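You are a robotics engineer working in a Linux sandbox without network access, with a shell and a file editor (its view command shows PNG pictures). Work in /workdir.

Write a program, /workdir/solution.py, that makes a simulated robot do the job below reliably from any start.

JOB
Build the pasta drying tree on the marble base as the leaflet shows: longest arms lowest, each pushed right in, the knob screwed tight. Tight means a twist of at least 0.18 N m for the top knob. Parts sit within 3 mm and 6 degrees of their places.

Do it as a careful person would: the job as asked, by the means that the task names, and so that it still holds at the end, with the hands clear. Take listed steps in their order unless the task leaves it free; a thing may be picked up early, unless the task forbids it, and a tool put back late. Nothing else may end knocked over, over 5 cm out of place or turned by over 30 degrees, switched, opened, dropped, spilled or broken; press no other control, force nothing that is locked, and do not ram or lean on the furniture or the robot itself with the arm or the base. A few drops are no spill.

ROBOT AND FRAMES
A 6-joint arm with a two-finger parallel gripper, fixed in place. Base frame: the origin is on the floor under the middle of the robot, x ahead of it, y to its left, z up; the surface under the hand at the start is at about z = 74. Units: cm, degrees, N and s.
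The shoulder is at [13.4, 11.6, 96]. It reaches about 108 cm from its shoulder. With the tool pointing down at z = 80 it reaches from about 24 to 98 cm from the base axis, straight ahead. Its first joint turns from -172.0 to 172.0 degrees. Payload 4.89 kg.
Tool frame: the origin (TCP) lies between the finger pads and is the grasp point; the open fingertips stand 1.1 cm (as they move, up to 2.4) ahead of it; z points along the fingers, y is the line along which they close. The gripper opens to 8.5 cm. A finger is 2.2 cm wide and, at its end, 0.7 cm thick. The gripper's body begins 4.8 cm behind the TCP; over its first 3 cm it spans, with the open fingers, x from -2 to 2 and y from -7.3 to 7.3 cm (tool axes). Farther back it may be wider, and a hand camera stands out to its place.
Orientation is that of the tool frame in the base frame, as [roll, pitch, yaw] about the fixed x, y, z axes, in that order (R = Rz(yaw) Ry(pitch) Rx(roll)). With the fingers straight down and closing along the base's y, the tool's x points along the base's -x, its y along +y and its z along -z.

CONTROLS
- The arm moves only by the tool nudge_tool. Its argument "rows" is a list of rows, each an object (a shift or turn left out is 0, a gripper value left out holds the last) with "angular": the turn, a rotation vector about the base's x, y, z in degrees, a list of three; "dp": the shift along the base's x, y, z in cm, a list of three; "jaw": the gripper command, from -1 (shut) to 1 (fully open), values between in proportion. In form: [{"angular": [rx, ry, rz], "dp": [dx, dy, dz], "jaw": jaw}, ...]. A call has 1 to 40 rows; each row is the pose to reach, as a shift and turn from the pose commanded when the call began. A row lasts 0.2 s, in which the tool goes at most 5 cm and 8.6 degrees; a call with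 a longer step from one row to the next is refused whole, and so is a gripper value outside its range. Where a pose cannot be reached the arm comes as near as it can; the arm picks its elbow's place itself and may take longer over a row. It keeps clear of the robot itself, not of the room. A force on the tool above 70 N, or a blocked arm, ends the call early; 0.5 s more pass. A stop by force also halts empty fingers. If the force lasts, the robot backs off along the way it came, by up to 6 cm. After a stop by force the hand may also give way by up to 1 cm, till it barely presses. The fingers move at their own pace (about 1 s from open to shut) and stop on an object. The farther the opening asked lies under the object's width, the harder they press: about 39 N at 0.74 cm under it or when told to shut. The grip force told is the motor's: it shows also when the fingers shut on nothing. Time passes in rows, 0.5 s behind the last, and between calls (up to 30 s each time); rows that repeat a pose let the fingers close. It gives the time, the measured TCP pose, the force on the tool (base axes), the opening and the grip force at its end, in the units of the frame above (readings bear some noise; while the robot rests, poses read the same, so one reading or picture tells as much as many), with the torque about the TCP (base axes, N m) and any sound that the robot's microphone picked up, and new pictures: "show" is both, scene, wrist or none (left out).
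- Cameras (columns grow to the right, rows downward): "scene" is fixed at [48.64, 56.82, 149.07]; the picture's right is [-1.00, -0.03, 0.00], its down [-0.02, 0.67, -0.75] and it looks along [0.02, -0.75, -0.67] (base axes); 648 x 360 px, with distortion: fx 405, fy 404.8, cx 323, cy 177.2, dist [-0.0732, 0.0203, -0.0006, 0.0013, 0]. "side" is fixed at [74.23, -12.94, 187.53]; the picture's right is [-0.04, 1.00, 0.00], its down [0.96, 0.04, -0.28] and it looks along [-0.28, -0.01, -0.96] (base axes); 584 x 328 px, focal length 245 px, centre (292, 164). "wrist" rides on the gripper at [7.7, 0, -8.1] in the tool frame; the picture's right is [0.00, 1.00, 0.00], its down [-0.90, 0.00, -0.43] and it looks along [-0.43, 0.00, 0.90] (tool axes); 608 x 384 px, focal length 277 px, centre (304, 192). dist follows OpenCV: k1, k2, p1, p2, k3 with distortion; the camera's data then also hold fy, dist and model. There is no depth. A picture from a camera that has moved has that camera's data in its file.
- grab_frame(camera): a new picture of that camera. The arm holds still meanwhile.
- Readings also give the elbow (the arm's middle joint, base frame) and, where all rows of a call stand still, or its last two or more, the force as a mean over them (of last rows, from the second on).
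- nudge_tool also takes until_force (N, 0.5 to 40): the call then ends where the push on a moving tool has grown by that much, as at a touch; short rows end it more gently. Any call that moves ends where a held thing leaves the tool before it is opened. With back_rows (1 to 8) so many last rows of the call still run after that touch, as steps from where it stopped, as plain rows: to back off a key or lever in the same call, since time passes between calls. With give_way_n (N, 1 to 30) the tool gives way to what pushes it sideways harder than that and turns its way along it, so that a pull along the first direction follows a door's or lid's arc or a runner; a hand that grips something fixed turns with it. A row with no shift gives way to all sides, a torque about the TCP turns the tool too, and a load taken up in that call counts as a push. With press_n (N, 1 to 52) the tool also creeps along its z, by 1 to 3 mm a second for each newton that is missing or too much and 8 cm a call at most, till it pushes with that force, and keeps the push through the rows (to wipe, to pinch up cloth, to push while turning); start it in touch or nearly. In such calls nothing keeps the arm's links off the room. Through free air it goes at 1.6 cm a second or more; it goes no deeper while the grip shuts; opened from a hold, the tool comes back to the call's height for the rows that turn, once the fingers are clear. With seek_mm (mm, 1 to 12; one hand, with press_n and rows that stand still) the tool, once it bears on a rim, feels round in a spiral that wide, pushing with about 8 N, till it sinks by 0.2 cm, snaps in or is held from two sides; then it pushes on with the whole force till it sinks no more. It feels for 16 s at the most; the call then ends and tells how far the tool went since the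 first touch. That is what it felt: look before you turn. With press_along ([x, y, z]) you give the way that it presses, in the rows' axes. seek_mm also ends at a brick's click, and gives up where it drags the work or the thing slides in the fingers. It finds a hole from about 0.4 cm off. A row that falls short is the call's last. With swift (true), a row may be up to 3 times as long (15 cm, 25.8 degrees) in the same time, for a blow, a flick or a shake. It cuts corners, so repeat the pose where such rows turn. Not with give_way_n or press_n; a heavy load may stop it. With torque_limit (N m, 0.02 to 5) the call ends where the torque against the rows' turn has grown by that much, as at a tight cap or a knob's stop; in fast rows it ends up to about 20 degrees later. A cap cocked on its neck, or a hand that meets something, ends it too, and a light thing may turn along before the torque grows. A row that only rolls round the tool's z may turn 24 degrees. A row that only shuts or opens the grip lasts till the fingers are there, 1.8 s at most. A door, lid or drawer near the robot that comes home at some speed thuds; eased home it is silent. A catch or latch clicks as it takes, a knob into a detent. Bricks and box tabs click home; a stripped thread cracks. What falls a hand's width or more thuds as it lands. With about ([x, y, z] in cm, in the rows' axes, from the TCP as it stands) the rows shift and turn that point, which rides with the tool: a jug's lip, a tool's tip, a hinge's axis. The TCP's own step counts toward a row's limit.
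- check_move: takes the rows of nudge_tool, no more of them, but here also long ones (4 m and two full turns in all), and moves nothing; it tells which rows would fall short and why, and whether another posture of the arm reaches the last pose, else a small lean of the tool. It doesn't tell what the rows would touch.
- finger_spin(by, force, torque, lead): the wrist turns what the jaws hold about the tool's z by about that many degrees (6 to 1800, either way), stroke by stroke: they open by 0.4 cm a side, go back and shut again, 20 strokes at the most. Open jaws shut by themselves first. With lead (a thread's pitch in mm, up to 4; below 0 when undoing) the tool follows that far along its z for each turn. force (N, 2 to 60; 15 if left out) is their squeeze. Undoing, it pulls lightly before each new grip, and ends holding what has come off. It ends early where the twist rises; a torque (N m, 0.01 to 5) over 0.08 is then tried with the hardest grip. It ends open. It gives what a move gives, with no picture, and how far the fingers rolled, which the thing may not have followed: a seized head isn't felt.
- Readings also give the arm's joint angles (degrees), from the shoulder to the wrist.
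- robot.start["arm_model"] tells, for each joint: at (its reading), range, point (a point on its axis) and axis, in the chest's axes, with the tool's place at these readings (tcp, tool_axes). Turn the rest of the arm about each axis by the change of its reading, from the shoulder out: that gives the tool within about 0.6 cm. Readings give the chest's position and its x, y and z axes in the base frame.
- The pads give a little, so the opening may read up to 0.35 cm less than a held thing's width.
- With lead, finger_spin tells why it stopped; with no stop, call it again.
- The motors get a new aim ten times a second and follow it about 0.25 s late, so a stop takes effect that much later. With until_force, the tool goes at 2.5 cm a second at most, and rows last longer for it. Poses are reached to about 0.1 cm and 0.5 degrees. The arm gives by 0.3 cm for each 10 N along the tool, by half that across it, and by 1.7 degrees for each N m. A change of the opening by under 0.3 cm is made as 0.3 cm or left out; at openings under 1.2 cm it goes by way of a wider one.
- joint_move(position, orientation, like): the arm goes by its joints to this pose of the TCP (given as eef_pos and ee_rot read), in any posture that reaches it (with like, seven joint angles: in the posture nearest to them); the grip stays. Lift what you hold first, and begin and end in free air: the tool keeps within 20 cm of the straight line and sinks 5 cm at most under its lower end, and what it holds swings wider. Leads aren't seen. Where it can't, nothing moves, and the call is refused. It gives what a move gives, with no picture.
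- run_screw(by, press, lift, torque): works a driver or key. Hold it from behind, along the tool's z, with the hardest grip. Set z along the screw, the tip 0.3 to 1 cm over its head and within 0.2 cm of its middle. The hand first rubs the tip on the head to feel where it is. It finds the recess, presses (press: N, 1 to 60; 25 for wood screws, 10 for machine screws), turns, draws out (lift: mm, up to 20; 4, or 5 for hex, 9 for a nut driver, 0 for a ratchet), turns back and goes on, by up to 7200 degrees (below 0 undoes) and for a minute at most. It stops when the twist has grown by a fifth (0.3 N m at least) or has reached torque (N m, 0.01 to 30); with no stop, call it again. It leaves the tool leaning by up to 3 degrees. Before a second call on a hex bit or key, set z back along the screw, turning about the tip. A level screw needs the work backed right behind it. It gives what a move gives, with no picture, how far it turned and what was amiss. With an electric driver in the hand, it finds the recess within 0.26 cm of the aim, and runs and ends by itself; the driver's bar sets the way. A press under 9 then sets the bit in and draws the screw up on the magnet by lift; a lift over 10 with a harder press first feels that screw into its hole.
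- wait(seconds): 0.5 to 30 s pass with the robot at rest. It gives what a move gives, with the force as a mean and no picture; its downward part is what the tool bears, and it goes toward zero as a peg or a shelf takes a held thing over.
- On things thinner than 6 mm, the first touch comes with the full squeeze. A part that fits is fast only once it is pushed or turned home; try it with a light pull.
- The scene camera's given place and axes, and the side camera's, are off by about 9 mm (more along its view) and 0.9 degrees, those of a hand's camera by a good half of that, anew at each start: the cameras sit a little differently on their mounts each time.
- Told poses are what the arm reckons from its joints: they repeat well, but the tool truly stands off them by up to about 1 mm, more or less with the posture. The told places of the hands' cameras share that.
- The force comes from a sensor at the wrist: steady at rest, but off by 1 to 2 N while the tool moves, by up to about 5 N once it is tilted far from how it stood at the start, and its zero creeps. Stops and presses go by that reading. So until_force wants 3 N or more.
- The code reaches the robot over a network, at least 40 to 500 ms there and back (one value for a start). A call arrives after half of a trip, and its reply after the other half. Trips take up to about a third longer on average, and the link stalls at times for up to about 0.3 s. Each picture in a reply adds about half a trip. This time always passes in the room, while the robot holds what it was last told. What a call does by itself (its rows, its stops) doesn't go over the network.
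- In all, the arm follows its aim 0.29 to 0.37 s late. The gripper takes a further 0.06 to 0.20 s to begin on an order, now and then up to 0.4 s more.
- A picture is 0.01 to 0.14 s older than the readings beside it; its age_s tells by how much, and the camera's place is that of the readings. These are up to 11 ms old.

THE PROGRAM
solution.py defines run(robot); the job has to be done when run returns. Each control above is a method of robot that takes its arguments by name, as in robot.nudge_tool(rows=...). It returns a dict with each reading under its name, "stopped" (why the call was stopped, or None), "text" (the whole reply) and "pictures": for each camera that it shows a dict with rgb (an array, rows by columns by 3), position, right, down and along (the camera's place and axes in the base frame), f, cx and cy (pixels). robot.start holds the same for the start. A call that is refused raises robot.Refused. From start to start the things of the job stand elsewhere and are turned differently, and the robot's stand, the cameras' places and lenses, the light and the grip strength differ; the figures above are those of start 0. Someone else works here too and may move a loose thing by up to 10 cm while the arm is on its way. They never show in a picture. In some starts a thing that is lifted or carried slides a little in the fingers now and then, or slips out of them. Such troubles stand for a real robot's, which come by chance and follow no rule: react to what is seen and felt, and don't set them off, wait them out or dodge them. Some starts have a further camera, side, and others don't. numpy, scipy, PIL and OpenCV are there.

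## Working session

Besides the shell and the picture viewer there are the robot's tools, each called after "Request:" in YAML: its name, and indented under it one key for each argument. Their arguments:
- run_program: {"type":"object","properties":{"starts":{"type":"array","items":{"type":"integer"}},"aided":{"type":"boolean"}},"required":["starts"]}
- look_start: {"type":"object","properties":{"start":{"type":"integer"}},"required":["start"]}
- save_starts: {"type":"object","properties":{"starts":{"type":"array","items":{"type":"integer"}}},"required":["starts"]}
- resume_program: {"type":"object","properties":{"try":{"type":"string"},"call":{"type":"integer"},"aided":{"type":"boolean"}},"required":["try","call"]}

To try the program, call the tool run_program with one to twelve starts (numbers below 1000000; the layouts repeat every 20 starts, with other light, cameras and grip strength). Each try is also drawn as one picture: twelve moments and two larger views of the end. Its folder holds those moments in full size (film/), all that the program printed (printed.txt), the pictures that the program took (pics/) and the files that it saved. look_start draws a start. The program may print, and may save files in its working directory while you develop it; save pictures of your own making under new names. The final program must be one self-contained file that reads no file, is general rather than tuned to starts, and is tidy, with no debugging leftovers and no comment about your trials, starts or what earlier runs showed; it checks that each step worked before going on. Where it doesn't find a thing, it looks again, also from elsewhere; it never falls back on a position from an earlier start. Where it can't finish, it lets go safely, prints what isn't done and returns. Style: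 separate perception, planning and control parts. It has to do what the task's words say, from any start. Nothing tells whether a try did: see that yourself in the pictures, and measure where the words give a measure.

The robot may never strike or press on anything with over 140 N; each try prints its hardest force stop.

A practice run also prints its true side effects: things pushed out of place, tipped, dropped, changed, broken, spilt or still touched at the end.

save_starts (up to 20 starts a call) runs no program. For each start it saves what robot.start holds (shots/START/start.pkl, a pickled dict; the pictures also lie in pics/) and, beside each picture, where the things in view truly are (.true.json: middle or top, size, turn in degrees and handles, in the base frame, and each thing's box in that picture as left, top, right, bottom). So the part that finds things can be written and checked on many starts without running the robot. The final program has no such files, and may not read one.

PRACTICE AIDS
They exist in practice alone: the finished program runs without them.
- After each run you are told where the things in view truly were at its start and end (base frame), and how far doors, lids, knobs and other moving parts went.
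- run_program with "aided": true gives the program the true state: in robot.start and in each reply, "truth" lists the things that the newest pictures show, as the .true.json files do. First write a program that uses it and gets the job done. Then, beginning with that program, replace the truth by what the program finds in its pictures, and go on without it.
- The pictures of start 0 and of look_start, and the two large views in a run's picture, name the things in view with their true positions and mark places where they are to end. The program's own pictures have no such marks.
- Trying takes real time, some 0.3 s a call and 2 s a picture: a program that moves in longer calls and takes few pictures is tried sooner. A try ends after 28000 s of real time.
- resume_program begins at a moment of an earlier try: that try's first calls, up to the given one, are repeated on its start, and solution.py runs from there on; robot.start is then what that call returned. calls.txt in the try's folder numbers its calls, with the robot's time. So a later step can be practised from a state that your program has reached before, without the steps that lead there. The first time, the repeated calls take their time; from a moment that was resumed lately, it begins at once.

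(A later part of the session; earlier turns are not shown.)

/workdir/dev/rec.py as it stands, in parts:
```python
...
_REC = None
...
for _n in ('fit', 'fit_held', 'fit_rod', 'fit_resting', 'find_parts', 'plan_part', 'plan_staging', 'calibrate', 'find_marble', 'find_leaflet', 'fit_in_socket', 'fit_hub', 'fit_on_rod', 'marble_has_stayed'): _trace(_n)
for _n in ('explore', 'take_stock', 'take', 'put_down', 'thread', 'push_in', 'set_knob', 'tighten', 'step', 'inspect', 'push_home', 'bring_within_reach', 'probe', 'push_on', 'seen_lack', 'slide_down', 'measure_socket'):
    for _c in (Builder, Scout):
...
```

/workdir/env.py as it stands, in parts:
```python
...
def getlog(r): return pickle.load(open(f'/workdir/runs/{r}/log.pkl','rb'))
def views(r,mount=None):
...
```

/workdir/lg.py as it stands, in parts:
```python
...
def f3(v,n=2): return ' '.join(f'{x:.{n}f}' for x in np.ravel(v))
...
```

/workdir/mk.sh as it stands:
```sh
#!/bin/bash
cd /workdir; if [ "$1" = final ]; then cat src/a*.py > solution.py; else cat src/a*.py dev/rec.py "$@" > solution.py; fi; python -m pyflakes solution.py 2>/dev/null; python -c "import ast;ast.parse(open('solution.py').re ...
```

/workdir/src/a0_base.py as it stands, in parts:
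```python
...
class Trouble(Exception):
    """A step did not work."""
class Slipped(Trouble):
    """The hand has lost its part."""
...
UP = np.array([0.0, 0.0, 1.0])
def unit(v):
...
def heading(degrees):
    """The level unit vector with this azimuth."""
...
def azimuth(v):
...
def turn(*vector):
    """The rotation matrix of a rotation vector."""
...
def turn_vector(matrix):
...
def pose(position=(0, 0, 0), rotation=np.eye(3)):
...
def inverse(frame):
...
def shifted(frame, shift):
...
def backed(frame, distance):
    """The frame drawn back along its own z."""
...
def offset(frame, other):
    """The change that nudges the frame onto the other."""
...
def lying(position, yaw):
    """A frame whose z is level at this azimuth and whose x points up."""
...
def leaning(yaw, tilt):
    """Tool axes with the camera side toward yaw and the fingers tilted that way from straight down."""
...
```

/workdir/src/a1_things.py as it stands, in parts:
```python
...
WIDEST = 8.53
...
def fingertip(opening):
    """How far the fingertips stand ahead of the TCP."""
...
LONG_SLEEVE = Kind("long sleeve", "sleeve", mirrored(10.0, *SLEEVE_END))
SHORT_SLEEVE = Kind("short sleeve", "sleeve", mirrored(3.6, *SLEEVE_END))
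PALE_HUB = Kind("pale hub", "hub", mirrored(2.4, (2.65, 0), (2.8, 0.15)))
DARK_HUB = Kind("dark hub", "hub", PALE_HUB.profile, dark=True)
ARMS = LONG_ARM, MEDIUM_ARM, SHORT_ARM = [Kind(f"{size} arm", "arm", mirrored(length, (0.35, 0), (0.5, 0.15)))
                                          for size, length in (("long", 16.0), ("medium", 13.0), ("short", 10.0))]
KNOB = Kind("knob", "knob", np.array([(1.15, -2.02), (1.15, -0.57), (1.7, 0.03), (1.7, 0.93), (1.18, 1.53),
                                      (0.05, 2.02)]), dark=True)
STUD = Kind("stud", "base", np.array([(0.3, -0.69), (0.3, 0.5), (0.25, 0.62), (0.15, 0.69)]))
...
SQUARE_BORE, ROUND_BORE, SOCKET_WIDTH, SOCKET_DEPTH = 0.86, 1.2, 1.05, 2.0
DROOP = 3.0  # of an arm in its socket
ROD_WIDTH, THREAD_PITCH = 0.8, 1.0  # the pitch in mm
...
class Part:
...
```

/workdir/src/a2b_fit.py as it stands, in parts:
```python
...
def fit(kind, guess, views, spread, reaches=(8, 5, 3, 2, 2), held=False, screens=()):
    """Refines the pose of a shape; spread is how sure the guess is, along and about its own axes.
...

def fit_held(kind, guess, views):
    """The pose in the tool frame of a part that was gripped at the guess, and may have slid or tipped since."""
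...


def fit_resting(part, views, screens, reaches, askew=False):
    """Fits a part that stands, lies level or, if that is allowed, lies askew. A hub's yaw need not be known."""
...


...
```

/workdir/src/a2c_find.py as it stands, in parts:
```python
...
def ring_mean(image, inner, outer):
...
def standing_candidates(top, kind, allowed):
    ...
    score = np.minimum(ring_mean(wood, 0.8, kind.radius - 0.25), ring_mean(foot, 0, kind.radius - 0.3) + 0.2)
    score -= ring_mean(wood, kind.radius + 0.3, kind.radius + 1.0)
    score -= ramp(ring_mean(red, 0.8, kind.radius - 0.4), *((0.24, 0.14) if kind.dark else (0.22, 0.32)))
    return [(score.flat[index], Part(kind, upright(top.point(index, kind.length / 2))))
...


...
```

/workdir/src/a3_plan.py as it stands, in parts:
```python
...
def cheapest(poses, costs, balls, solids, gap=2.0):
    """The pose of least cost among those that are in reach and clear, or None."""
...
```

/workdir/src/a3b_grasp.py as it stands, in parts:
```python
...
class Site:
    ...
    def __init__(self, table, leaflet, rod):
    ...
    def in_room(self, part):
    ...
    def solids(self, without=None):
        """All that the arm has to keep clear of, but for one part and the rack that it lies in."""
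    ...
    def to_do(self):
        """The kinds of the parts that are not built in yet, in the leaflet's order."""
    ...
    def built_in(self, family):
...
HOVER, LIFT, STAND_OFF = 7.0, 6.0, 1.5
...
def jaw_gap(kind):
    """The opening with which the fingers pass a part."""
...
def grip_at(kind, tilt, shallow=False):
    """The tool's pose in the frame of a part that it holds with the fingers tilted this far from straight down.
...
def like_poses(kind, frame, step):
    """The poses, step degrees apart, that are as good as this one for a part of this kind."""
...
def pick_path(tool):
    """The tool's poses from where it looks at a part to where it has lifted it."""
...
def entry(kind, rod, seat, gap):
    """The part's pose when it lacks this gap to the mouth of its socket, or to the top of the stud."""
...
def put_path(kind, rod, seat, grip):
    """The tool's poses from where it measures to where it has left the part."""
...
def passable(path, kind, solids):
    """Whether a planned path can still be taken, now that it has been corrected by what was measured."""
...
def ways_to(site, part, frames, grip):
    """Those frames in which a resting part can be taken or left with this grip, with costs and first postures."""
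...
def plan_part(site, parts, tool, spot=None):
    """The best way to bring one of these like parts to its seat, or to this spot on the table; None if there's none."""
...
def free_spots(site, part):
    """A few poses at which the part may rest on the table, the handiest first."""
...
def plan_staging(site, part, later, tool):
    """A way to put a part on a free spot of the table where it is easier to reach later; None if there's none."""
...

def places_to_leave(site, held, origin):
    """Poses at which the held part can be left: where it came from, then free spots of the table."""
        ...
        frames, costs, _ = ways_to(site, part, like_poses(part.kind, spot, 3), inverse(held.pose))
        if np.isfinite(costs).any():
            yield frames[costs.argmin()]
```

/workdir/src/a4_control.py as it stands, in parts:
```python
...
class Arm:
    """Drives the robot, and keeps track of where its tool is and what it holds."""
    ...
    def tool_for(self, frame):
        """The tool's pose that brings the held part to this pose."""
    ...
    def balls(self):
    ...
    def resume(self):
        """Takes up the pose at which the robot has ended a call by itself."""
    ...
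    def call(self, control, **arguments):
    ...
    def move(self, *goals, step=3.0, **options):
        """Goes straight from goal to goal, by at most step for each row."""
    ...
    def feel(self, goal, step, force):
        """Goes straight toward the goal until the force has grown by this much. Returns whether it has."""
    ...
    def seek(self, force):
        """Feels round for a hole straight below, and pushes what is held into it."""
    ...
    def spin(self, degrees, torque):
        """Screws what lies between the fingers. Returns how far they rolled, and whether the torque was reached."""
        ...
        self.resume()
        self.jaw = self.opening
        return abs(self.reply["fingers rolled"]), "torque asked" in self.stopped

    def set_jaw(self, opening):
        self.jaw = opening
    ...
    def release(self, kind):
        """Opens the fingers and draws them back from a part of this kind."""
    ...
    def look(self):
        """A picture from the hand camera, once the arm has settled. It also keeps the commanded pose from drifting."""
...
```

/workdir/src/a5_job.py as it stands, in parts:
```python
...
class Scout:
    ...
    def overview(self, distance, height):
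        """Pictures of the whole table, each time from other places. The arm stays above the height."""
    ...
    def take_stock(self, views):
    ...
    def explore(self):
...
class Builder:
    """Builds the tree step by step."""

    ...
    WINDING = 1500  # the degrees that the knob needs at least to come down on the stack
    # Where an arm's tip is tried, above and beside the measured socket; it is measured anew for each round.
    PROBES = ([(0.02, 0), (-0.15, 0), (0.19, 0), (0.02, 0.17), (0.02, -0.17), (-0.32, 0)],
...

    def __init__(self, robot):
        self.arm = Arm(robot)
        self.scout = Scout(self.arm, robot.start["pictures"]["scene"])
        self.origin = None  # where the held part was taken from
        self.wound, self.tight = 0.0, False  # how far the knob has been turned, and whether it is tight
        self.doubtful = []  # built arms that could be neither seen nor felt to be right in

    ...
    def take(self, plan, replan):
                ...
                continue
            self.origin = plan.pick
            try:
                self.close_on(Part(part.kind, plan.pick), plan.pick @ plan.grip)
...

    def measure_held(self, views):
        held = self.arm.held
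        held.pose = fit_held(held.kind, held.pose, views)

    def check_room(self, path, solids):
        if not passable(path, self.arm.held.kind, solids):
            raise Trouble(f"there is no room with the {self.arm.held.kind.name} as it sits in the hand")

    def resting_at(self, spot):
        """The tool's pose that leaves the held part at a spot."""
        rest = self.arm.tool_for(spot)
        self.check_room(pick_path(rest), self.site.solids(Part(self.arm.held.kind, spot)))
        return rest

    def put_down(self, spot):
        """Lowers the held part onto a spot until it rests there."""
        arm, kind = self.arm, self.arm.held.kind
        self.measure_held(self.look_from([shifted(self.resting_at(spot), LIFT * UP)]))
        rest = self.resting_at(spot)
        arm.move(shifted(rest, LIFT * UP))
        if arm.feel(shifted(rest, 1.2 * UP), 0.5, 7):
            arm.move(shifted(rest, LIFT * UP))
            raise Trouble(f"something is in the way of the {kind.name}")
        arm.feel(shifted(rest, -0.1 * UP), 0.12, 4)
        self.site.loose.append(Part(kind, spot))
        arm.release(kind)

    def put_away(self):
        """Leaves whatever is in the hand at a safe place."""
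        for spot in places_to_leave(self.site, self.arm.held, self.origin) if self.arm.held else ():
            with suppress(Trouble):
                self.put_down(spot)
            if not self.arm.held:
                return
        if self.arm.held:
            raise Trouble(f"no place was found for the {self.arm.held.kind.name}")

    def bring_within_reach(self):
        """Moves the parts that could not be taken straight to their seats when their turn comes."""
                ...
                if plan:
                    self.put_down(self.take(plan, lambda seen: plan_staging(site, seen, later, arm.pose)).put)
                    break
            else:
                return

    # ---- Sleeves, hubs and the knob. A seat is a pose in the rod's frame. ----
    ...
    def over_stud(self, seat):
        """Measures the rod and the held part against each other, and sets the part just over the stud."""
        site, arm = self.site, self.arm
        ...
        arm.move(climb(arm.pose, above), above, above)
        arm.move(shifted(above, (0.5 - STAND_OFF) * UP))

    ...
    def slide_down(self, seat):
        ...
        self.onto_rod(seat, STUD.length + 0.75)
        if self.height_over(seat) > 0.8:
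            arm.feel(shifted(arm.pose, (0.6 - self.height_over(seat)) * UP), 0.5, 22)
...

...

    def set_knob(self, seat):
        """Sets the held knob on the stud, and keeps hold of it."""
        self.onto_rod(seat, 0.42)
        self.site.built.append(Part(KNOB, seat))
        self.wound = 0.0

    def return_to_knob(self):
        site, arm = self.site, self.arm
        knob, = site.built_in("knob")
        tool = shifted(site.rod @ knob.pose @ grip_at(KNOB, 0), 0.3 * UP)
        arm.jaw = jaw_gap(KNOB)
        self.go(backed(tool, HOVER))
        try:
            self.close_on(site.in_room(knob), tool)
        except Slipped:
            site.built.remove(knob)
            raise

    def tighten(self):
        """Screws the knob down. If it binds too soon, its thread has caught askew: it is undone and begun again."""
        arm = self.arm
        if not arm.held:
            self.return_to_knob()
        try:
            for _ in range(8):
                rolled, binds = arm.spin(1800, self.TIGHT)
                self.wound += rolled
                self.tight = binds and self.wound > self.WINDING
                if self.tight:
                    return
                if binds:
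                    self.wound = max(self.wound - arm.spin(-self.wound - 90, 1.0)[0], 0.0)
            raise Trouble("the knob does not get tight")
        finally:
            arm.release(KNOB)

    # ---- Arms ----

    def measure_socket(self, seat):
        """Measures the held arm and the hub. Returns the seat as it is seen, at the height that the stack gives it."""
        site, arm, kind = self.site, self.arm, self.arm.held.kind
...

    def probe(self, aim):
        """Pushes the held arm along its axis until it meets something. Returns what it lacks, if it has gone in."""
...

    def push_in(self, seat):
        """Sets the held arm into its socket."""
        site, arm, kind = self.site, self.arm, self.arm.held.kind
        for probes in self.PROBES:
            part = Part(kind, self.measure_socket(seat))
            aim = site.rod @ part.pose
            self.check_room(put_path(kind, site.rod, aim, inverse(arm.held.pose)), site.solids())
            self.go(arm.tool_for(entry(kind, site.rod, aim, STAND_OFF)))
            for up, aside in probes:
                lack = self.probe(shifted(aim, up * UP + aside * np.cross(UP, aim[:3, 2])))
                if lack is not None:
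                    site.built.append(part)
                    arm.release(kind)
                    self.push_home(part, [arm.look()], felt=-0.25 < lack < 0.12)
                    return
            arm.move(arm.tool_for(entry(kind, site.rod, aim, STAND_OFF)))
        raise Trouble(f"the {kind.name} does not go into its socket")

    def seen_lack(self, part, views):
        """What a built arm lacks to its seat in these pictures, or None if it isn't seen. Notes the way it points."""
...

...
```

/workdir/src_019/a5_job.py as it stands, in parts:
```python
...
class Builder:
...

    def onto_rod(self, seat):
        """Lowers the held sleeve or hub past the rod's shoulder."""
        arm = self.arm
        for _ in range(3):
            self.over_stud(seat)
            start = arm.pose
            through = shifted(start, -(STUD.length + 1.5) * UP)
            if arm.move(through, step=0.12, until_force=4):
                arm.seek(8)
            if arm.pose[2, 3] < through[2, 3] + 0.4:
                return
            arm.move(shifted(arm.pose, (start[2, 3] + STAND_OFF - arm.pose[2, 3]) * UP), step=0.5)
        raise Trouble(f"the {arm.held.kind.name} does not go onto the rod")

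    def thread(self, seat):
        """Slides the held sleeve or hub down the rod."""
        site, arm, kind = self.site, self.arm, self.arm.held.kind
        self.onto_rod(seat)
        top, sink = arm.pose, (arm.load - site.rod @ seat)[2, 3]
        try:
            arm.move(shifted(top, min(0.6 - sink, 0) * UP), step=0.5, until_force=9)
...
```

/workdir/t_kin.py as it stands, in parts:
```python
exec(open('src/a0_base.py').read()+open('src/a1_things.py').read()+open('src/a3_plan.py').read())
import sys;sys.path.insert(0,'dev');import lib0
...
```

```bash
cd /workdir && sed -n 60,166p src/a3_plan.py && python lg.py 024_start214 414 432 | cut -c1-190 && cat t17.py
```

```text
ARM_BALLS = np.array([(0, s, left, 6.0) for s in (0.4, 0.55, 0.7, 0.85) for left in (-1.5, 1.5)]
                     + [(1, s, 0, 7.0) for s in (-0.1, 0.4, 0.9)]
                     + [(2, s, left, 5.9 - 1.2 * s) for s in np.linspace(0.1, 0.9, 10) for left in (-1.75, 1.75)]
                     + [(3, s, 0, 4.7) for s in (-0.18, 0.1, 0.4, 0.7, 1)]
                     + [(4, s, 0, 4.7) for s in (-0.25, 0.35, 0.7, 1)])


def hand_balls(opening):
    """The gripper and its camera as balls (x, y, z, radius) in the tool frame."""
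    gap, tip = opening / 2, fingertip(opening)
    pad = [(0, 0), (0.75, 0), (1.25, 0.7), (1.25, 1.7), (1.25, 2.7), (1.25, 3.7), (0, 1.5)]
    knuckle = 4.4 + opening / 8
    finger = [(x, gap + y, tip - back, 0.05) for x in (-1.1, -0.37, 0.37, 1.1) for y, back in pad]
    finger += [(0, gap + 0.9, tip - 4.4, 1.6), (0, (gap + 0.9 + knuckle) / 2, (tip - 10.9) / 2, 2.1),
               (0, knuckle, -6.5, 2.3), (0, 2.2, -7.0, 2.7)]
    body = [(0, 0, -6.8, 2.5), (0, 0, -10, 4.3), (8.2, 0, -9.2, 2.0), (5.5, 0, -10, 1.8), (-4, 0, -9.7, 2.8)]
    body += [(0, 0, z, 4.6) for z in (-13.5, -17, -20.5, -26.6)]
    return np.vstack([finger, np.array(finger) * (1, -1, 1, 1), body])


def segment_distance(points, start, end):
    along = (end - start)[:, None]
    share = np.clip(dot(points - start[:, None], along) / dot(along, along), 0, 1)
    return np.linalg.norm(points - start[:, None] - share[..., None] * along, axis=-1)


def gaps(joints, balls, solids):
    """The gaps that the arm, with these balls on its tool, leaves to each solid and to itself, for each posture."""
    poses, corners = forward(joints)
    hand = balls[:, :3] @ poses[:, :3, :3].transpose(0, 2, 1) + poses[:, None, :3, 3]
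    link, share, left = ARM_BALLS[:, 0].astype(int), ARM_BALLS[:, 1:2], ARM_BALLS[:, 2:3]
    arm = corners[:, link] * (1 - share) + corners[:, link + 1] * share + left * heading(joints[:, :1] + 90)
    points, radii = np.concatenate([arm, hand], 1), np.r_[ARM_BALLS[:, 3], balls[:, 3]]
    middles = points.mean(0)
    reach = np.linalg.norm(points - middles, axis=-1).max(0) + radii + FREE
    found = [(solid.distance(points[:, near]) - radii[near]).min(1, initial=FREE)
             for solid in solids for near in [solid.distance(middles) < reach]]
    wrist = np.argmax(link == 3)
    found.append((STAND.distance(points[:, wrist:]) - radii[wrist:]).min(1))
    for link, radius in ((0, 7.0), (2, 5.0)):
        found.append((segment_distance(hand, corners[:, link], corners[:, link + 1]) - radius - balls[:, 3]).min(1))
    return np.array(found)


def clearance(joints, balls, solids):
    return gaps(joints, balls, solids).min(0)


def sweep(start, end, step):
    """Postures from one to another, about step degrees apart."""
    return np.linspace(start, end, int(np.abs(end - start).max() / step) + 2)


def effort(start, end):
    return np.abs((end - start) * (2.0, 2.0, 1.5, 1.0, 1.0, 1.0)).max(-1)


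def exits(start, balls, solids, sidestep=True):
    """Clear ways from a posture into the free air above it, each as the postures at its corners."""
    tool = forward(start[None])[0][0]
    least = min(clearance(start[None], balls, solids)[0] - 0.15, 1.0)

    def clear(via):
        room = clearance(sweep(start, via, 1.5), balls, solids) if joint_room(via) > -1.5 else [-1]
        return min(room) > least and room[-1] > 1.5

    inward = unit((SHOULDER - tool[:3, 3]) * (1, 1, 0))
    moves = [rise * UP + pull * inward - back * tool[:3, 2] for rise, (pull, back)
             in product((0, 5, 11, 18, 27, 38), ((0, 0), (0, 6), (8, 0), (18, 0), (30, 0), (-8, 0)))]
    found = [[start, via] for via in joints_for([shifted(tool, move) for move in moves]) if clear(via)]
    if sidestep and not any(forward(way[-1][None])[0][0, 2, 3] > TABLE + 34 for way in found):
        steps = np.random.default_rng(0).normal(size=(150, 6)) * (4, 6, 8, 10, 10, 10)
        for via in islice(filter(clear, start + steps), 5):
            found += [[start] + way for way in exits(via, balls, solids, False)]
    return found


def route(start, goal, balls, solids):
    """The quickest clear way between two tool poses, as the postures at its corners."""
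    first, last = joints_for([start, goal])
    if joint_room(last) < -1.5:
        raise Trouble("the pose is out of reach")
    direct = clearance(sweep(first, last, 1.5), balls, solids)
    if direct.min() > min(direct[0] - 0.15, direct[-1] - 0.15, 2.0) and effort(first, last) < 25 or direct.min() > 2:
        return [first, last]
    ways = [(out + back[::-1], len(out))
            for out, back in product(exits(first, balls, solids), exits(last, balls, solids))]
    for way, i in sorted(ways, key=lambda each: effort(np.array(each[0][1:]), each[0][:-1]).sum()):
        if all(clearance(sweep(way[i - 1], way[i], step), balls, solids).min() > 1.5 for step in (15.0, 1.5)):
            return way
    raise Trouble("no clear way was found")


def viewpoints(target, distance, yaws, tilts, row=150):
    """Tool poses whose camera sees the target at this distance, in this row of its middle column."""
    sight = place(CAMERA_MOUNT, distance * unit([0, (row - 192) / 277, 1]))
    axes = [leaning(yaw, tilt) for yaw, tilt in product(yaws, tilts)]
    return np.array([pose(target - each @ sight, each) for each in axes])


def cheapest(poses, costs, balls, solids, gap=2.0):
    """The pose of least cost among those that are in reach and clear, or None."""
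    joints = joints_for(poses)
    able = np.flatnonzero(joint_room(joints) > 3)
    able = able[clearance(joints[able], balls, solids) > gap] if len(able) else able
    return poses[able[np.argmin(np.asarray(costs)[able])]] if len(able) else None

414 995s look @ 67.39 -28.90 105.77 F 0.1 -0.7 -0.2 w3.25 
    fit_held knob 0.02 -0.00 0.10 0.05 -0.15 0.00
    fit_rod 0.00 -0.05 0.00 0.00 0.00 0.00
415 997s 5r[-6.8 2.1 1.2]  @ 60.59 -26.64 106.97 F 0.0 -1.1 0.1 w3.25 
416 998s 1r[0.0 0.0 -1.0]  @ 60.58 -26.65 106.00 F -0.2 -0.5 -0.2 w3.25 
417 1001s 16r[0.0 -0.0 -1.5] until_force=4 @ 60.62 -26.67 105.54 F -0.7 -0.6 1.0 w3.25 stopped in row 9: the force on the tool changed by as much as was aske
418 1008s 2r[0.0 0.0 0.0] press_n=12 seek_mm=2 @ 60.43 -26.81 104.87 F 0.2 -0.3 0.9 w3.25 stopped in row 2: it sank and bears again, or is held from two sides; 
419 1031s 1r[0.0 0.0 0.0] by=1800 force=20 torque=0.26 lead=1.0 @ 60.72 -26.51 104.70 F -0.7 -0.6 -0.2 w0.00 the grip shut on nothing
420 1034s 1r[0.0 0.0 0.0] by=1800 force=20 torque=0.26 lead=1.0 @ 60.72 -26.51 104.70 F -0.8 -0.5 0.0 w0.00 the jaws are shut, and hold nothing
421 1036s 1r[0.0 0.0 0.0] by=1800 force=20 torque=0.26 lead=1.0 @ 60.72 -26.51 104.70 F -0.8 -0.7 -0.2 w0.00 the jaws are shut, and hold nothing
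422 1039s 1r[0.0 0.0 0.0] by=1800 force=20 torque=0.26 lead=1.0 @ 60.72 -26.51 104.70 F -0.8 -0.8 0.0 w0.00 the jaws are shut, and hold nothing
423 1041s 1r[0.0 0.0 0.0] by=1800 force=20 torque=0.26 lead=1.0 @ 60.72 -26.51 104.70 F -0.8 -0.9 -0.1 w0.00 the jaws are shut, and hold nothing
424 1044s 1r[0.0 0.0 0.0] by=1800 force=20 torque=0.26 lead=1.0 @ 60.72 -26.51 104.70 F -1.0 -0.8 -0.2 w0.00 the jaws are shut, and hold nothing
425 1046s 1r[0.0 0.0 0.0] by=1800 force=20 torque=0.26 lead=1.0 @ 60.72 -26.51 104.70 F -0.9 -0.6 0.0 w0.00 the jaws are shut, and hold nothing
426 1048s 1r[0.0 0.0 0.0] by=1800 force=20 torque=0.26 lead=1.0 @ 60.72 -26.51 104.70 F -0.6 -0.7 -0.1 w0.00 the jaws are shut, and hold nothing
427 1050s 1r[0.0 0.0 0.0]  @ 60.72 -26.51 104.70 F -0.8 -0.7 0.0 w5.41 
428 1053s 6r[0.2 0.2 7.0]  @ 60.90 -26.28 111.69 F -0.1 -0.4 0.1 w5.41 
    !tighten the knob does not get tight
    >explore 
429 1058s 22r[40.2 23.5 0.1]  @ 101.06 -2.78 111.83 F -1.1 -0.6 -1.6 w8.52 
430 1059s look @ 101.06 -2.81 111.85 F -1.5 -0.3 -1.6 w8.52 
431 1062s 8r[-13.1 7.3 1.8]  @ 87.90 4.51 113.68 F -1.7 0.7 0.0 w8.52 
432 1063s look @ 87.90 4.49 113.65 F -1.5 0.7 -0.3 w8.52 
from lg import *
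import glob
for d in sorted(glob.glob('runs/02[34]_*')):
    r=d[5:];N=notes(r);a=[n[0] for n in N if n[1]=='>set_knob']
    if not a: continue
    L=getlog(r);o=''
    H=[n for n in N if n[1]=='fit_held' and n[0]>=a[0]][0];R=[n for n in N if n[1]=='fit_rod' and n[0]>=a[0]][0]
    o+=' H '+f3(offset(H[2][0][1],H[3])[:5])+' R '+f3(offset(R[2][0][0],R[3])[:2])
    for i in range(a[0],min(a[0]+14,len(L))):
        n,k,x=L[i];T=pose(x['eef_pos'],Rotation.from_euler('xyz',x['ee_rot'],degrees=True).as_matrix());B=place(T@H[3],[0,0,-2.02])-R[3][:3,3]-[0,0,1.38]
        tilt=np.degrees(np.arccos(-T[2,2]))
        if k.get('until_force'): o+=f" | feel {f3(B)} {'T' if x['stopped'] else '-'}"
        elif k.get('seek_mm'): o+=f" | SEEK {f3(B)} t{tilt:.1f}"
        elif n=='finger_spin': o+=f" | sp {x['fingers rolled']:.0f} t{tilt:.1f}"
    print(r[-3:],o)
```

```bash
cd /workdir && python t17.py | cut -c1-210
```

```text
200  H 0.04 -0.01 0.11 0.02 -0.17 R -0.01 0.04 | feel -0.06 0.03 -0.59 T | sp 1020 t0.9 | sp 900 t0.9 | sp 252 t1.3
201  H 0.10 0.01 0.17 0.10 -0.15 R 0.00 -0.06 | feel -0.04 0.03 -0.05 T | SEEK -0.03 0.11 -0.64 t0.6 | sp 1010 t0.6 | sp 900 t0.7 | sp 254 t1.3
202  H 0.01 -0.00 0.09 0.07 -0.09 R -0.00 -0.02 | feel 0.03 0.07 -0.61 T | sp 970 t0.4 | sp 900 t0.4 | sp 307 t0.1
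203  H 0.04 0.03 -0.01 -0.05 -0.16 R -0.12 0.05 | feel 0.02 -0.02 -0.72 T | sp 1050 t0.0 | sp 900 t0.8 | sp 226 t0.8
204  H 0.04 -0.01 0.05 -0.04 -0.14 R -0.04 -0.06 | feel -0.03 -0.00 -0.64 T | sp 990 t1.0 | sp 900 t0.3 | sp 281 t1.2
206  H -0.07 -0.01 -0.02 0.10 -0.17 R -0.04 0.01 | feel 0.00 -0.00 -0.71 T | sp 1180 t0.5 | sp 900 t0.3 | sp 106 t0.2
207  H 0.04 -0.03 0.07 -0.01 -0.25 R -0.00 -0.03 | feel 0.01 0.01 -0.67 T | sp 1030 t0.8 | sp 900 t0.7 | sp 253 t0.7
208  H -0.05 -0.02 -0.05 0.13 -0.17 R -0.04 0.05 | feel 0.02 0.00 -0.74 T | sp 1100 t0.2 | sp 900 t0.4 | sp 181 t0.3
209  H 0.02 -0.02 0.04 -0.00 -0.11 R -0.06 0.08 | feel 0.04 0.04 -0.64 T | sp 990 t0.3 | sp 900 t0.8 | sp 279 t1.3
211  H 0.02 0.01 0.03 -0.03 -0.13 R -0.04 -0.00 | feel 0.05 -0.03 -0.69 T | sp 1130 t0.9 | sp 900 t0.7 | sp 127 t0.7
212  H -0.06 -0.00 0.05 -0.01 -0.20 R -0.01 -0.02 | feel -0.04 0.01 -0.63 T | sp 1020 t0.3 | sp 900 t0.9 | sp 251 t0.9
213  H -0.03 -0.00 0.11 0.00 -0.20 R -0.04 0.04 | feel 0.00 0.04 -0.59 T | sp 1020 t0.1 | sp 900 t0.1 | sp 255 t0.6
214  H 0.02 -0.00 0.10 0.05 -0.15 R 0.00 -0.05 | feel -0.02 0.00 0.05 T | SEEK -0.33 -0.23 -0.62 t2.6 | sp 140 t2.6 | sp 0 t2.6 | sp 0 t2.6 | sp 0 t2.6 | sp 0 t2.6
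215  H 0.12 -0.02 0.23 -0.02 -0.25 R 0.07 0.01 | feel -0.04 0.10 -0.42 T | SEEK -0.04 0.09 -0.43 t0.4 | sp 980 t0.2 | sp 900 t0.6 | sp 280 t0.7
216  H 0.01 -0.01 0.07 -0.03 -0.10 R -0.03 -0.01 | feel 0.01 0.01 -0.66 T | sp 1070 t0.5 | sp 900 t0.5 | sp 200 t1.2
217  H 0.03 -0.02 0.05 -0.03 -0.24 R -0.00 -0.05 | feel -0.02 0.04 -0.67 T | sp 980 t0.5 | sp 900 t0.4 | sp 280 t0.7
218  H -0.01 0.00 0.05 -0.03 -0.19 R 0.02 0.04 | feel 0.05 0.02 -0.63 T | sp 920 t0.6 | sp 900 t0.2 | sp 307 t0.7
219  H 0.00 0.00 0.00 0.00 0.00 R -0.02 0.02 | feel -0.02 -0.03 -0.27 T | SEEK 0.00 -0.10 -0.75 t0.3 | sp 1150 t0.8 | sp 900 t0.7 | sp 126 t0.3
222  H 0.05 -0.03 0.10 -0.03 -0.20 R -0.08 0.06 | feel 0.09 0.03 -0.60 T | sp 980 t0.2 | sp 900 t0.3 | sp 281 t0.3
225  H 0.04 -0.03 0.09 -0.09 -0.10 R 0.06 0.01 | feel -0.01 0.02 -0.58 T | sp 1090 t0.7 | sp 900 t0.9 | sp 191 t0.6
```

```bash
cd /workdir && cp -r src src_024 && python - <<'EOF'
import re
def sub(path, old, new):
    s=open(path).read(); assert s.count(old)==1, (path, old[:60], s.count(old)); open(path,'w').write(s.replace(old,new))
def between(path, a, b, new):
    s=open(path).read(); i=s.index(a); j=s.index(b,i); open(path,'w').write(s[:i]+new+s[j:])

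# ---- held fit
between('src/a2b_fit.py','def fit_held(','def fit_resting(','''def fit_slid(kind, guess, views):
    """Fits a held part that may have slid or tipped in the fingers since it was at the guess."""
    spread = (0.15, 0.1, 0.04, 0.7, 1.0, 0.1) if kind in ARMS else (0.2, 0.2, 0.2, 0.3, 0.3, 6)
    up, pads = UP @ views[-1].tool[:3, :3], pose((fingertip(2 * kind.radius) - 1) * UP)
    tips = (0, 3, -3, 7, -7, 12, -12) if kind.length > 5 * kind.radius else [0]
    fits = []
    for down, ahead, tip in [*product((0, 0.3, 0.6, 1.0), [0], tips), *product((0, 0.5), (0.5, -0.5), [0])]:
        slide = ahead * np.cross(up, (0, 1, 0)) - down * up
        start = shifted(pads @ pose(0, turn(0, tip, 0)) @ inverse(pads) @ guess, slide)
        found = fit(kind, start, views, spread, (5, 3, 2, 2), held=True)
        fits.append((found.overall - 0.1 * np.linalg.norm(slide) - 0.015 * abs(tip), found))
        if fits[0][0] > 0.85:
            break
    return max(fits, key=lambda each: each[0])[1]


def fit_held(kind, guess, views):
    """The pose in the tool frame of a part that was gripped at the guess; None for an arm that is far from there.

    The camera can hardly tell the height of an arm or the knob, so that is kept unless it is clearly off."""
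    spread = (0.01, 0.1, 0.15, 0.7, 0.05, 0.1) if kind in ARMS else (0.2, 0.2, 0.01, 0.3, 0.3, 6)
    kept = fit(kind, guess, views, spread, (5, 3, 2, 2), held=True)
    if kind in ARMS and kept.outer > 0.6 and abs(offset(guess, kept.pose)[2]) < 0.12:
        return kept.pose
    slid = fit_slid(kind, guess, views)
    if kind in ARMS:
        return slid.pose if slid.outer > 0.65 else kept.pose if kept.outer > 0.35 else None
    if slid.outer > 0.4 and (kind is not KNOB or abs(offset(guess, slid.pose)[2]) > 0.3):
        return slid.pose
    return kept.pose if kept.outer > 0.3 else guess


''')
# ---- standing candidates
sub('src/a2c_find.py','''    score -= ring_mean(wood, kind.radius + 0.3, kind.radius + 1.0)
''','''    score -= np.minimum(*(ring_mean(each, kind.radius + 0.3, kind.radius + 1.0) for each in (wood, foot + 0.1)))
''')
# ---- places to leave
between('src/a3b_grasp.py','def places_to_leave(','        if np.isfinite(costs).any():\n            yield','''def places_to_leave(site, held, tool):
    """Poses at which the held part can be left on the table; for an arm, with room for the fingertips below it."""
    part = Part(held.kind, tool @ held.pose)
    for spot in free_spots(site, part):
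        frames = like_poses(part.kind, shifted(spot, 0.6 * (part.kind in ARMS) * UP), 3)
        frames, costs, _ = ways_to(site, part, frames, inverse(held.pose))
''')
sub('src/a1_things.py','''DROOP = 3.0''','''KNOB_MOUTH = 0.69  # how deep the stud goes into the knob before the thread takes
DROOP = 3.0''')
# ---- control
sub('src/a4_control.py','''        self.jaw = self.opening
        return abs(''','''        self.jaw = self.opening
        if self.opening < KNOB.radius:
            raise Slipped("the knob is not between the fingers")
        return abs(''')
# ---- job
J='src/a5_job.py'
between(J,'    # Where an arm\'s tip is tried','    def __init__(self, robot):','''    # Where a hole is felt for, round by round: above and beside a measured socket, and in rings round the stud.
    SOCKET_SPOTS = ([(0.07, 0), (0.23, 0), (-0.1, 0), (0.07, 0.17), (0.07, -0.17), (-0.27, 0)],
                    [(0.07, 0), (0.39, 0), (0.23, 0.16), (0.23, -0.16), (-0.12, 0.16), (-0.12, -0.16), (0.55, 0),
                     (0.39, 0.16), (0.39, -0.16), (-0.44, 0), (0.7, 0)])
    STUD_SPOTS = [[(0, 0), *(radius * heading(np.arange(0, 360, step))[:, :2])]
                  for radius, step in ((0.15, 60), (0.3, 30))]

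''')
sub(J,'''        self.origin = None  # where the held part was taken from
''','')
sub(J,'''            self.origin = plan.pick
''','')
between(J,'    def measure_held(','    def bring_within_reach(','''    def measure_held(self, views):
        held = self.arm.held
        seen = fit_held(held.kind, held.pose, views)
        if seen is None:
            raise Trouble(f"the {held.kind.name} has swung round in the fingers")
        held.pose = seen

    def check_room(self, path, solids):
        if not passable(path, self.arm.held.kind, solids):
            raise Trouble(f"there is no room with the {self.arm.held.kind.name} as it sits in the hand")

    def put_down(self, spot):
        """Lowers the held part onto a spot below it, and lets go where it comes to rest."""
        arm, kind = self.arm, self.arm.held.kind
        spot = min(like_poses(kind, spot, 3), key=lambda each: np.linalg.norm(offset(arm.load, each)[3:]))
        rest = arm.tool_for(spot)
        self.check_room(pick_path(rest), self.site.solids())
        arm.move(shifted(rest, (arm.pose - rest)[2, 3] * UP))
        if not arm.feel(shifted(rest, 1.2 * UP), 0.5, 7):
            arm.feel(shifted(rest, -0.1 * UP), 0.12, 4)
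        self.site.loose.append(Part(kind, spot))
        arm.release(kind)

    def put_away(self):
        """Leaves whatever is in the hand on a free spot of the table. It comes from high up, as it may dangle."""
        arm = self.arm
        for spot in places_to_leave(self.site, arm.held, arm.pose) if arm.held else ():
            with suppress(Trouble):
                self.go(shifted(arm.tool_for(spot), (LIFT + arm.held.kind.length) * UP))
                self.put_down(spot)
            if not arm.held:
                return
        if arm.held:
            raise Trouble(f"no place was found for the {arm.held.kind.name}")

''')
sub(J,'''                    self.put_down(self.take(plan, lambda seen: plan_staging(site, seen, later, arm.pose)).put)
                    break
            else:
                return
''','''                    spot = self.take(plan, lambda seen: plan_staging(site, seen, later, arm.pose)).put
                    self.measure_held(self.look_from([shifted(arm.tool_for(spot), LIFT * UP)]))
                    self.put_down(spot)
                    break
            else:
                return

    def find_hole(self, aim, axes, depth, spots):
        """Feels for a hole with the held part: at these spots, and close round any where it begins to go in.

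        The axes' z is the way in. Returns what the part lacks to the aim once it is in, else None."""
        def tool(spot, gap):
            return arm.tool_for(shifted(aim, axes @ (*spot, -gap)))

        arm, spots, gap, least = self.arm, list(spots), depth + 1.0, depth - 0.15
        while spots:
            spot = spots.pop(0)
            arm.move(tool(spot, gap))
            touched = arm.feel(tool(spot, -0.8), 0.1, 3)
            lack = (aim - arm.load)[:3, 3] @ axes[:, 2]
            if touched and lack < depth / 2:
                return lack
            gap = max(lack, depth) + 0.4
            arm.move(tool(spot, gap), step=0.5)
            if not touched:
                break
            if lack < least:
                spots[:0], least = spot + 0.1 * heading([0, 180, 90, 270])[:, :2], lack - 0.1
        arm.move(tool((0, 0), depth + STAND_OFF))
        return None
''')
sub(J,'''        """Measures the rod and the held part against each other, and sets the part just over the stud."""''',
 '''        """Measures the rod and the held part against each other, and sets the part over the stud."""''')
between(J,'        arm.move(shifted(above, (0.5 - STAND_OFF) * UP))','        if self.height_over(seat) > 0.8:','''
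    def onto_rod(self, seat):
        """Lowers the held sleeve or hub until it is past the rod's shoulder; it feels round if it has to."""
        arm = self.arm
        for _ in range(3):
            self.over_stud(seat)
            start = arm.pose
            deep = shifted(start, -(STAND_OFF + STUD.length + 0.75) * UP)
            if arm.feel(shifted(deep, -0.6 * UP), 0.1, 4) and arm.pose[2, 3] > deep[2, 3]:
                arm.seek(12)
            if arm.pose[2, 3] < deep[2, 3] + 0.15:
                return
            arm.move(shifted(arm.pose, (start[2, 3] + 1.0 - arm.pose[2, 3]) * UP), step=0.5)
        raise Trouble(f"the {arm.held.kind.name} does not go onto the rod")

    def slide_down(self, seat):
        """Lowers the held sleeve or hub down the rod. Returns whether it is felt to land at its seat."""
        arm = self.arm
        self.onto_rod(seat)
''')
between(J,'    def set_knob(','    # ---- Arms ----','''    def set_knob(self, seat):
        """Sets the held knob on the stud, and keeps hold of it."""
        site = self.site
        for spots in self.STUD_SPOTS:
            self.over_stud(seat)
            aim = entry(KNOB, site.rod, site.rod @ seat, -KNOB_MOUTH)
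            if self.find_hole(aim, leaning(0, 0), KNOB_MOUTH, spots) is not None:
                site.built.append(Part(KNOB, seat))
                self.wound = 0.0
                return
        raise Trouble("the knob does not go onto the stud")

    def return_to_knob(self, knob):
        site, arm = self.site, self.arm
        tool = shifted(site.rod @ knob.pose @ grip_at(KNOB, 0), 0.3 * UP)
        arm.jaw = jaw_gap(KNOB)
        self.go(backed(tool, HOVER))
        self.close_on(site.in_room(knob), tool)

    def wind(self):
        """Screws the knob down. If it binds too soon, its thread has caught askew: it is undone and begun again."""
        arm = self.arm
        try:
            for _ in range(8):
                rolled, binds = arm.spin(1800, self.TIGHT)
                self.wound += rolled
                self.tight = binds and self.wound > self.WINDING
                if self.tight:
                    return
                if binds:
                    self.wound = max(self.wound - arm.spin(-self.wound - 90, 1.0)[0], 0.0)
            raise Trouble("the knob does not get tight")
        finally:
            arm.release(KNOB)

    def tighten(self):
        """Tightens the knob that sits on the stud; one that has come off counts as loose again."""
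        knob, = self.site.built_in("knob")
        try:
            if not self.arm.held:
                self.return_to_knob(knob)
            self.wind()
        except Slipped:
            self.site.built.remove(knob)
            raise

''')
between(J,'    def probe(','    def seen_lack(','''    def push_in(self, seat):
        """Sets the held arm into its socket."""
        site, arm, kind = self.site, self.arm, self.arm.held.kind
        for spots in self.SOCKET_SPOTS:
            part = Part(kind, self.measure_socket(seat))
            aim = site.rod @ part.pose
            self.check_room(put_path(kind, site.rod, aim, inverse(arm.held.pose)), site.solids())
            self.go(arm.tool_for(entry(kind, site.rod, aim, STAND_OFF)))
            lack = self.find_hole(aim, lying(0, azimuth(aim[:3, 2]))[:3, :3], SOCKET_DEPTH, spots)
            if lack is not None:
                site.built.append(part)
                arm.release(kind)
                self.push_home(part, [arm.look()], felt=-0.25 < lack < 0.12)
                return
        raise Trouble(f"the {kind.name} does not go into its socket")

''')
sub('dev/rec.py',"'probe', 'push_on'","'find_hole', 'put_away', 'push_on'")
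EOF
./mk.sh; python - <<'EOF'
import sys; sys.path.insert(0,'/workdir')
from lg import *
L=getlog('024_start214')
print(L[417][2]['stopped'])
print(L[419][2]['text'][:700])
EOF
```

```text
stopped in row 9: the force on the tool changed by as much as was asked; the commanded pose now lies on the row's line, as far along as the tool got
time_s: 1031.3
eef_pos: [60.72, -26.51, 104.7]
ee_rot: [-177.9, -1.5, 168.2]
force: [-0.7, -0.6, -0.2]
mean force: [-0.83, -0.72, -0.12]
torque: [0.1, -0.1, 0.0]
grip_width: 0.0
grasp_force: 18.9
joint angles: [-37.5, 15.5, 0.0, 86.3, 101.3, 92.6, -25.8]
elbow: [15.43, -6.39, 137.0]
chest position: [0.0, -0.02, 95.99]
chest axes: [[1.0, 0.0, 0.0], [0.0, 1.0, 0.0], [0.0, 0.0, 1.0]]
heard: thud
fingers rolled: 140.0
strokes: 2
stopped: the grip shut on nothing
```

```bash
cd /workdir && cat > t23.py <<'EOF'
from lg import *
import glob
for d in sorted(glob.glob('runs/01[6-9]_*')+glob.glob('runs/02[0-9]_*')):
    r=d[5:]
    try: L=getlog(r)
    except Exception: continue
    for i,(n,k,x) in enumerate(L):
        if 'left the tool' in (x.get('stopped') or '') or 'thud' in (x.get('text') or ''):
            w=k.get('rows',[{}]);print(r,i,len(w),f3(w[-1].get('dp',(0,0,0)),0),'@',f3(x['eef_pos'],0),x.get('heard'),(x['stopped'] or '')[:90])
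EOF
python t23.py
```

```text
018_start7 43 5 0 0 6 @ 35 -46 84 None stopped in row 5: the held thing left the tool; the commanded pose is now the measured one
019_start107 222 5 0 0 6 @ 35 -46 84 None stopped in row 5: the held thing left the tool; the commanded pose is now the measured one
019_start109 69 5 0 -0 6 @ 73 -30 82 None stopped in row 5: the held thing left the tool; the commanded pose is now the measured one
022_start100 100 1 0 0 0 @ 69 -23 89 thud 
023_start202 97 1 0 0 0 @ 72 -30 101 thud 
023_start205 358 5 -0 0 6 @ 44 -50 84 None stopped in row 5: the held thing left the tool; the commanded pose is now the measured one
023_start205 359 3 -0 -8 -0 @ 44 -57 83 thud, thud 
024_start210 60 25 -24 0 19 @ 79 -59 100 thud stopped in row 5: the held thing left the tool; the commanded pose is now the measured one
024_start213 38 5 0 0 6 @ 75 -58 82 None stopped in row 5: the held thing left the tool; the commanded pose is now the measured one
024_start213 45 18 9 57 0 @ 84 -1 83 None stopped in row 18: the held thing left the tool; the commanded pose is now the measured on
024_start214 419 1 0 0 0 @ 61 -27 105 thud the grip shut on nothing
024_start215 305 5 0 -0 6 @ 45 -32 83 None stopped in row 5: the held thing left the tool; the commanded pose is now the measured one
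```

```bash
cd /workdir && cat > dev/drop.py <<'EOF'

def _drop_along(arm, poses, k):
    """test only: open the fingers from row k on while the tool goes on a little"""
    kind = arm.held.kind; head, tail = poses[:max(k - 30, 0)], poses[max(k - 30, 0):k + 3]; k -= len(head)
    if head: _send(arm, head)
    rows = [dict(dp=(p - arm.pose)[:3, 3].tolist(), angular=turn_vector(p[:3, :3] @ arm.pose[:3, :3].T).tolist(),
                 jaw=-1.0 if i < k else float(2 * (2 * kind.radius + 1.0) / WIDEST - 1)) for i, p in enumerate(tail + tail[-1:] * 2)]
    arm.call(arm.robot.nudge_tool, rows=rows); arm.resume(); arm.held = None
    print('DROP', kind.name, 'call', len(_REC.log) - 1, 'at', np.round(tail[min(k, len(tail) - 1)][:3, 3]))
    raise Slipped('injected')
_send = Arm.send
_WHEN = [None]
def _send2(self, poses, **options):
    if _WHEN[0] is not None and self.held and not options and len(poses) >= 3:
        share, _WHEN[0] = _WHEN[0], None
        _drop_along(self, poses, int(share * len(poses)))
    return _send(self, poses, **options)
Arm.send = _send2
EOF
cat > dev/d1.py <<'EOF'

def experiment(robot):
    rng = np.random.default_rng(int(1000 * abs(sum(robot.start['pictures']['scene']['position']))))
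    b = Builder(robot); arm = b.arm
    b.scout.explore(); site = b.site
    for _ in range(rng.choice([0, 2, 5, 6])):
        try: b.step(b.to_do()[0])
        except Trouble as e: print('T', e); b.put_away(); b.scout.explore()
    kinds = [k for k in (LONG_SLEEVE, KNOB, SHORT_SLEEVE, PALE_HUB, DARK_HUB, SHORT_SLEEVE, SHORT_ARM, MEDIUM_ARM, LONG_ARM)]
    for kind in kinds:
        parts = [p for p in site.loose if p.kind is kind]
        if not parts: continue
        part = parts[rng.integers(len(parts))]
        def planned(p): return next(filter(None, (plan_part(site, [p], arm.pose, s) for s in islice(free_spots(site, p), 3))), None)
        try:
            plan = planned(part)
            if not plan: continue
            b.take(plan, planned)
            u = rng.random()
            if u < .25:
                _WHEN[0] = 0.0; arm.move(shifted(arm.pose, 3 * UP), step=1.0)
            away = unit((arm.pose - site.rod)[:3, 3] * (1, 1, 0))
            target = site.rod[:3, 3] + (away * (5 + kind.length / 2) - rng.choice([2, 8]) * UP if kind in ARMS else 7 * away - UP)
            goals = [pose(target, turn(0, 0, y) @ arm.pose[:3, :3]) for y in range(-90, 91, 15)]
            goal = cheapest(np.array(goals), np.abs(np.arange(-90, 91, 15)), arm.balls(), site.solids(), 0.5)
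            _WHEN[0] = 1.0 if u > .75 else rng.random()
            b.go(goal if goal is not None else shifted(arm.pose, 8 * UP))
        except Trouble as e:
            if 'injected' not in str(e): print('T', kind.name, e)
        _WHEN[0] = None
        if arm.held: arm.release(kind)
    sc = b.scout
    views = sc.overview(50, 29); views += sc.overview(36, 13)
    sc.take_stock(views); print(len(site.loose), 'of', len(site.to_do()))
    b.go(sc.home)
EOF
./mk.sh dev/drop.py dev/d1.py
```

```text
(no output)
```

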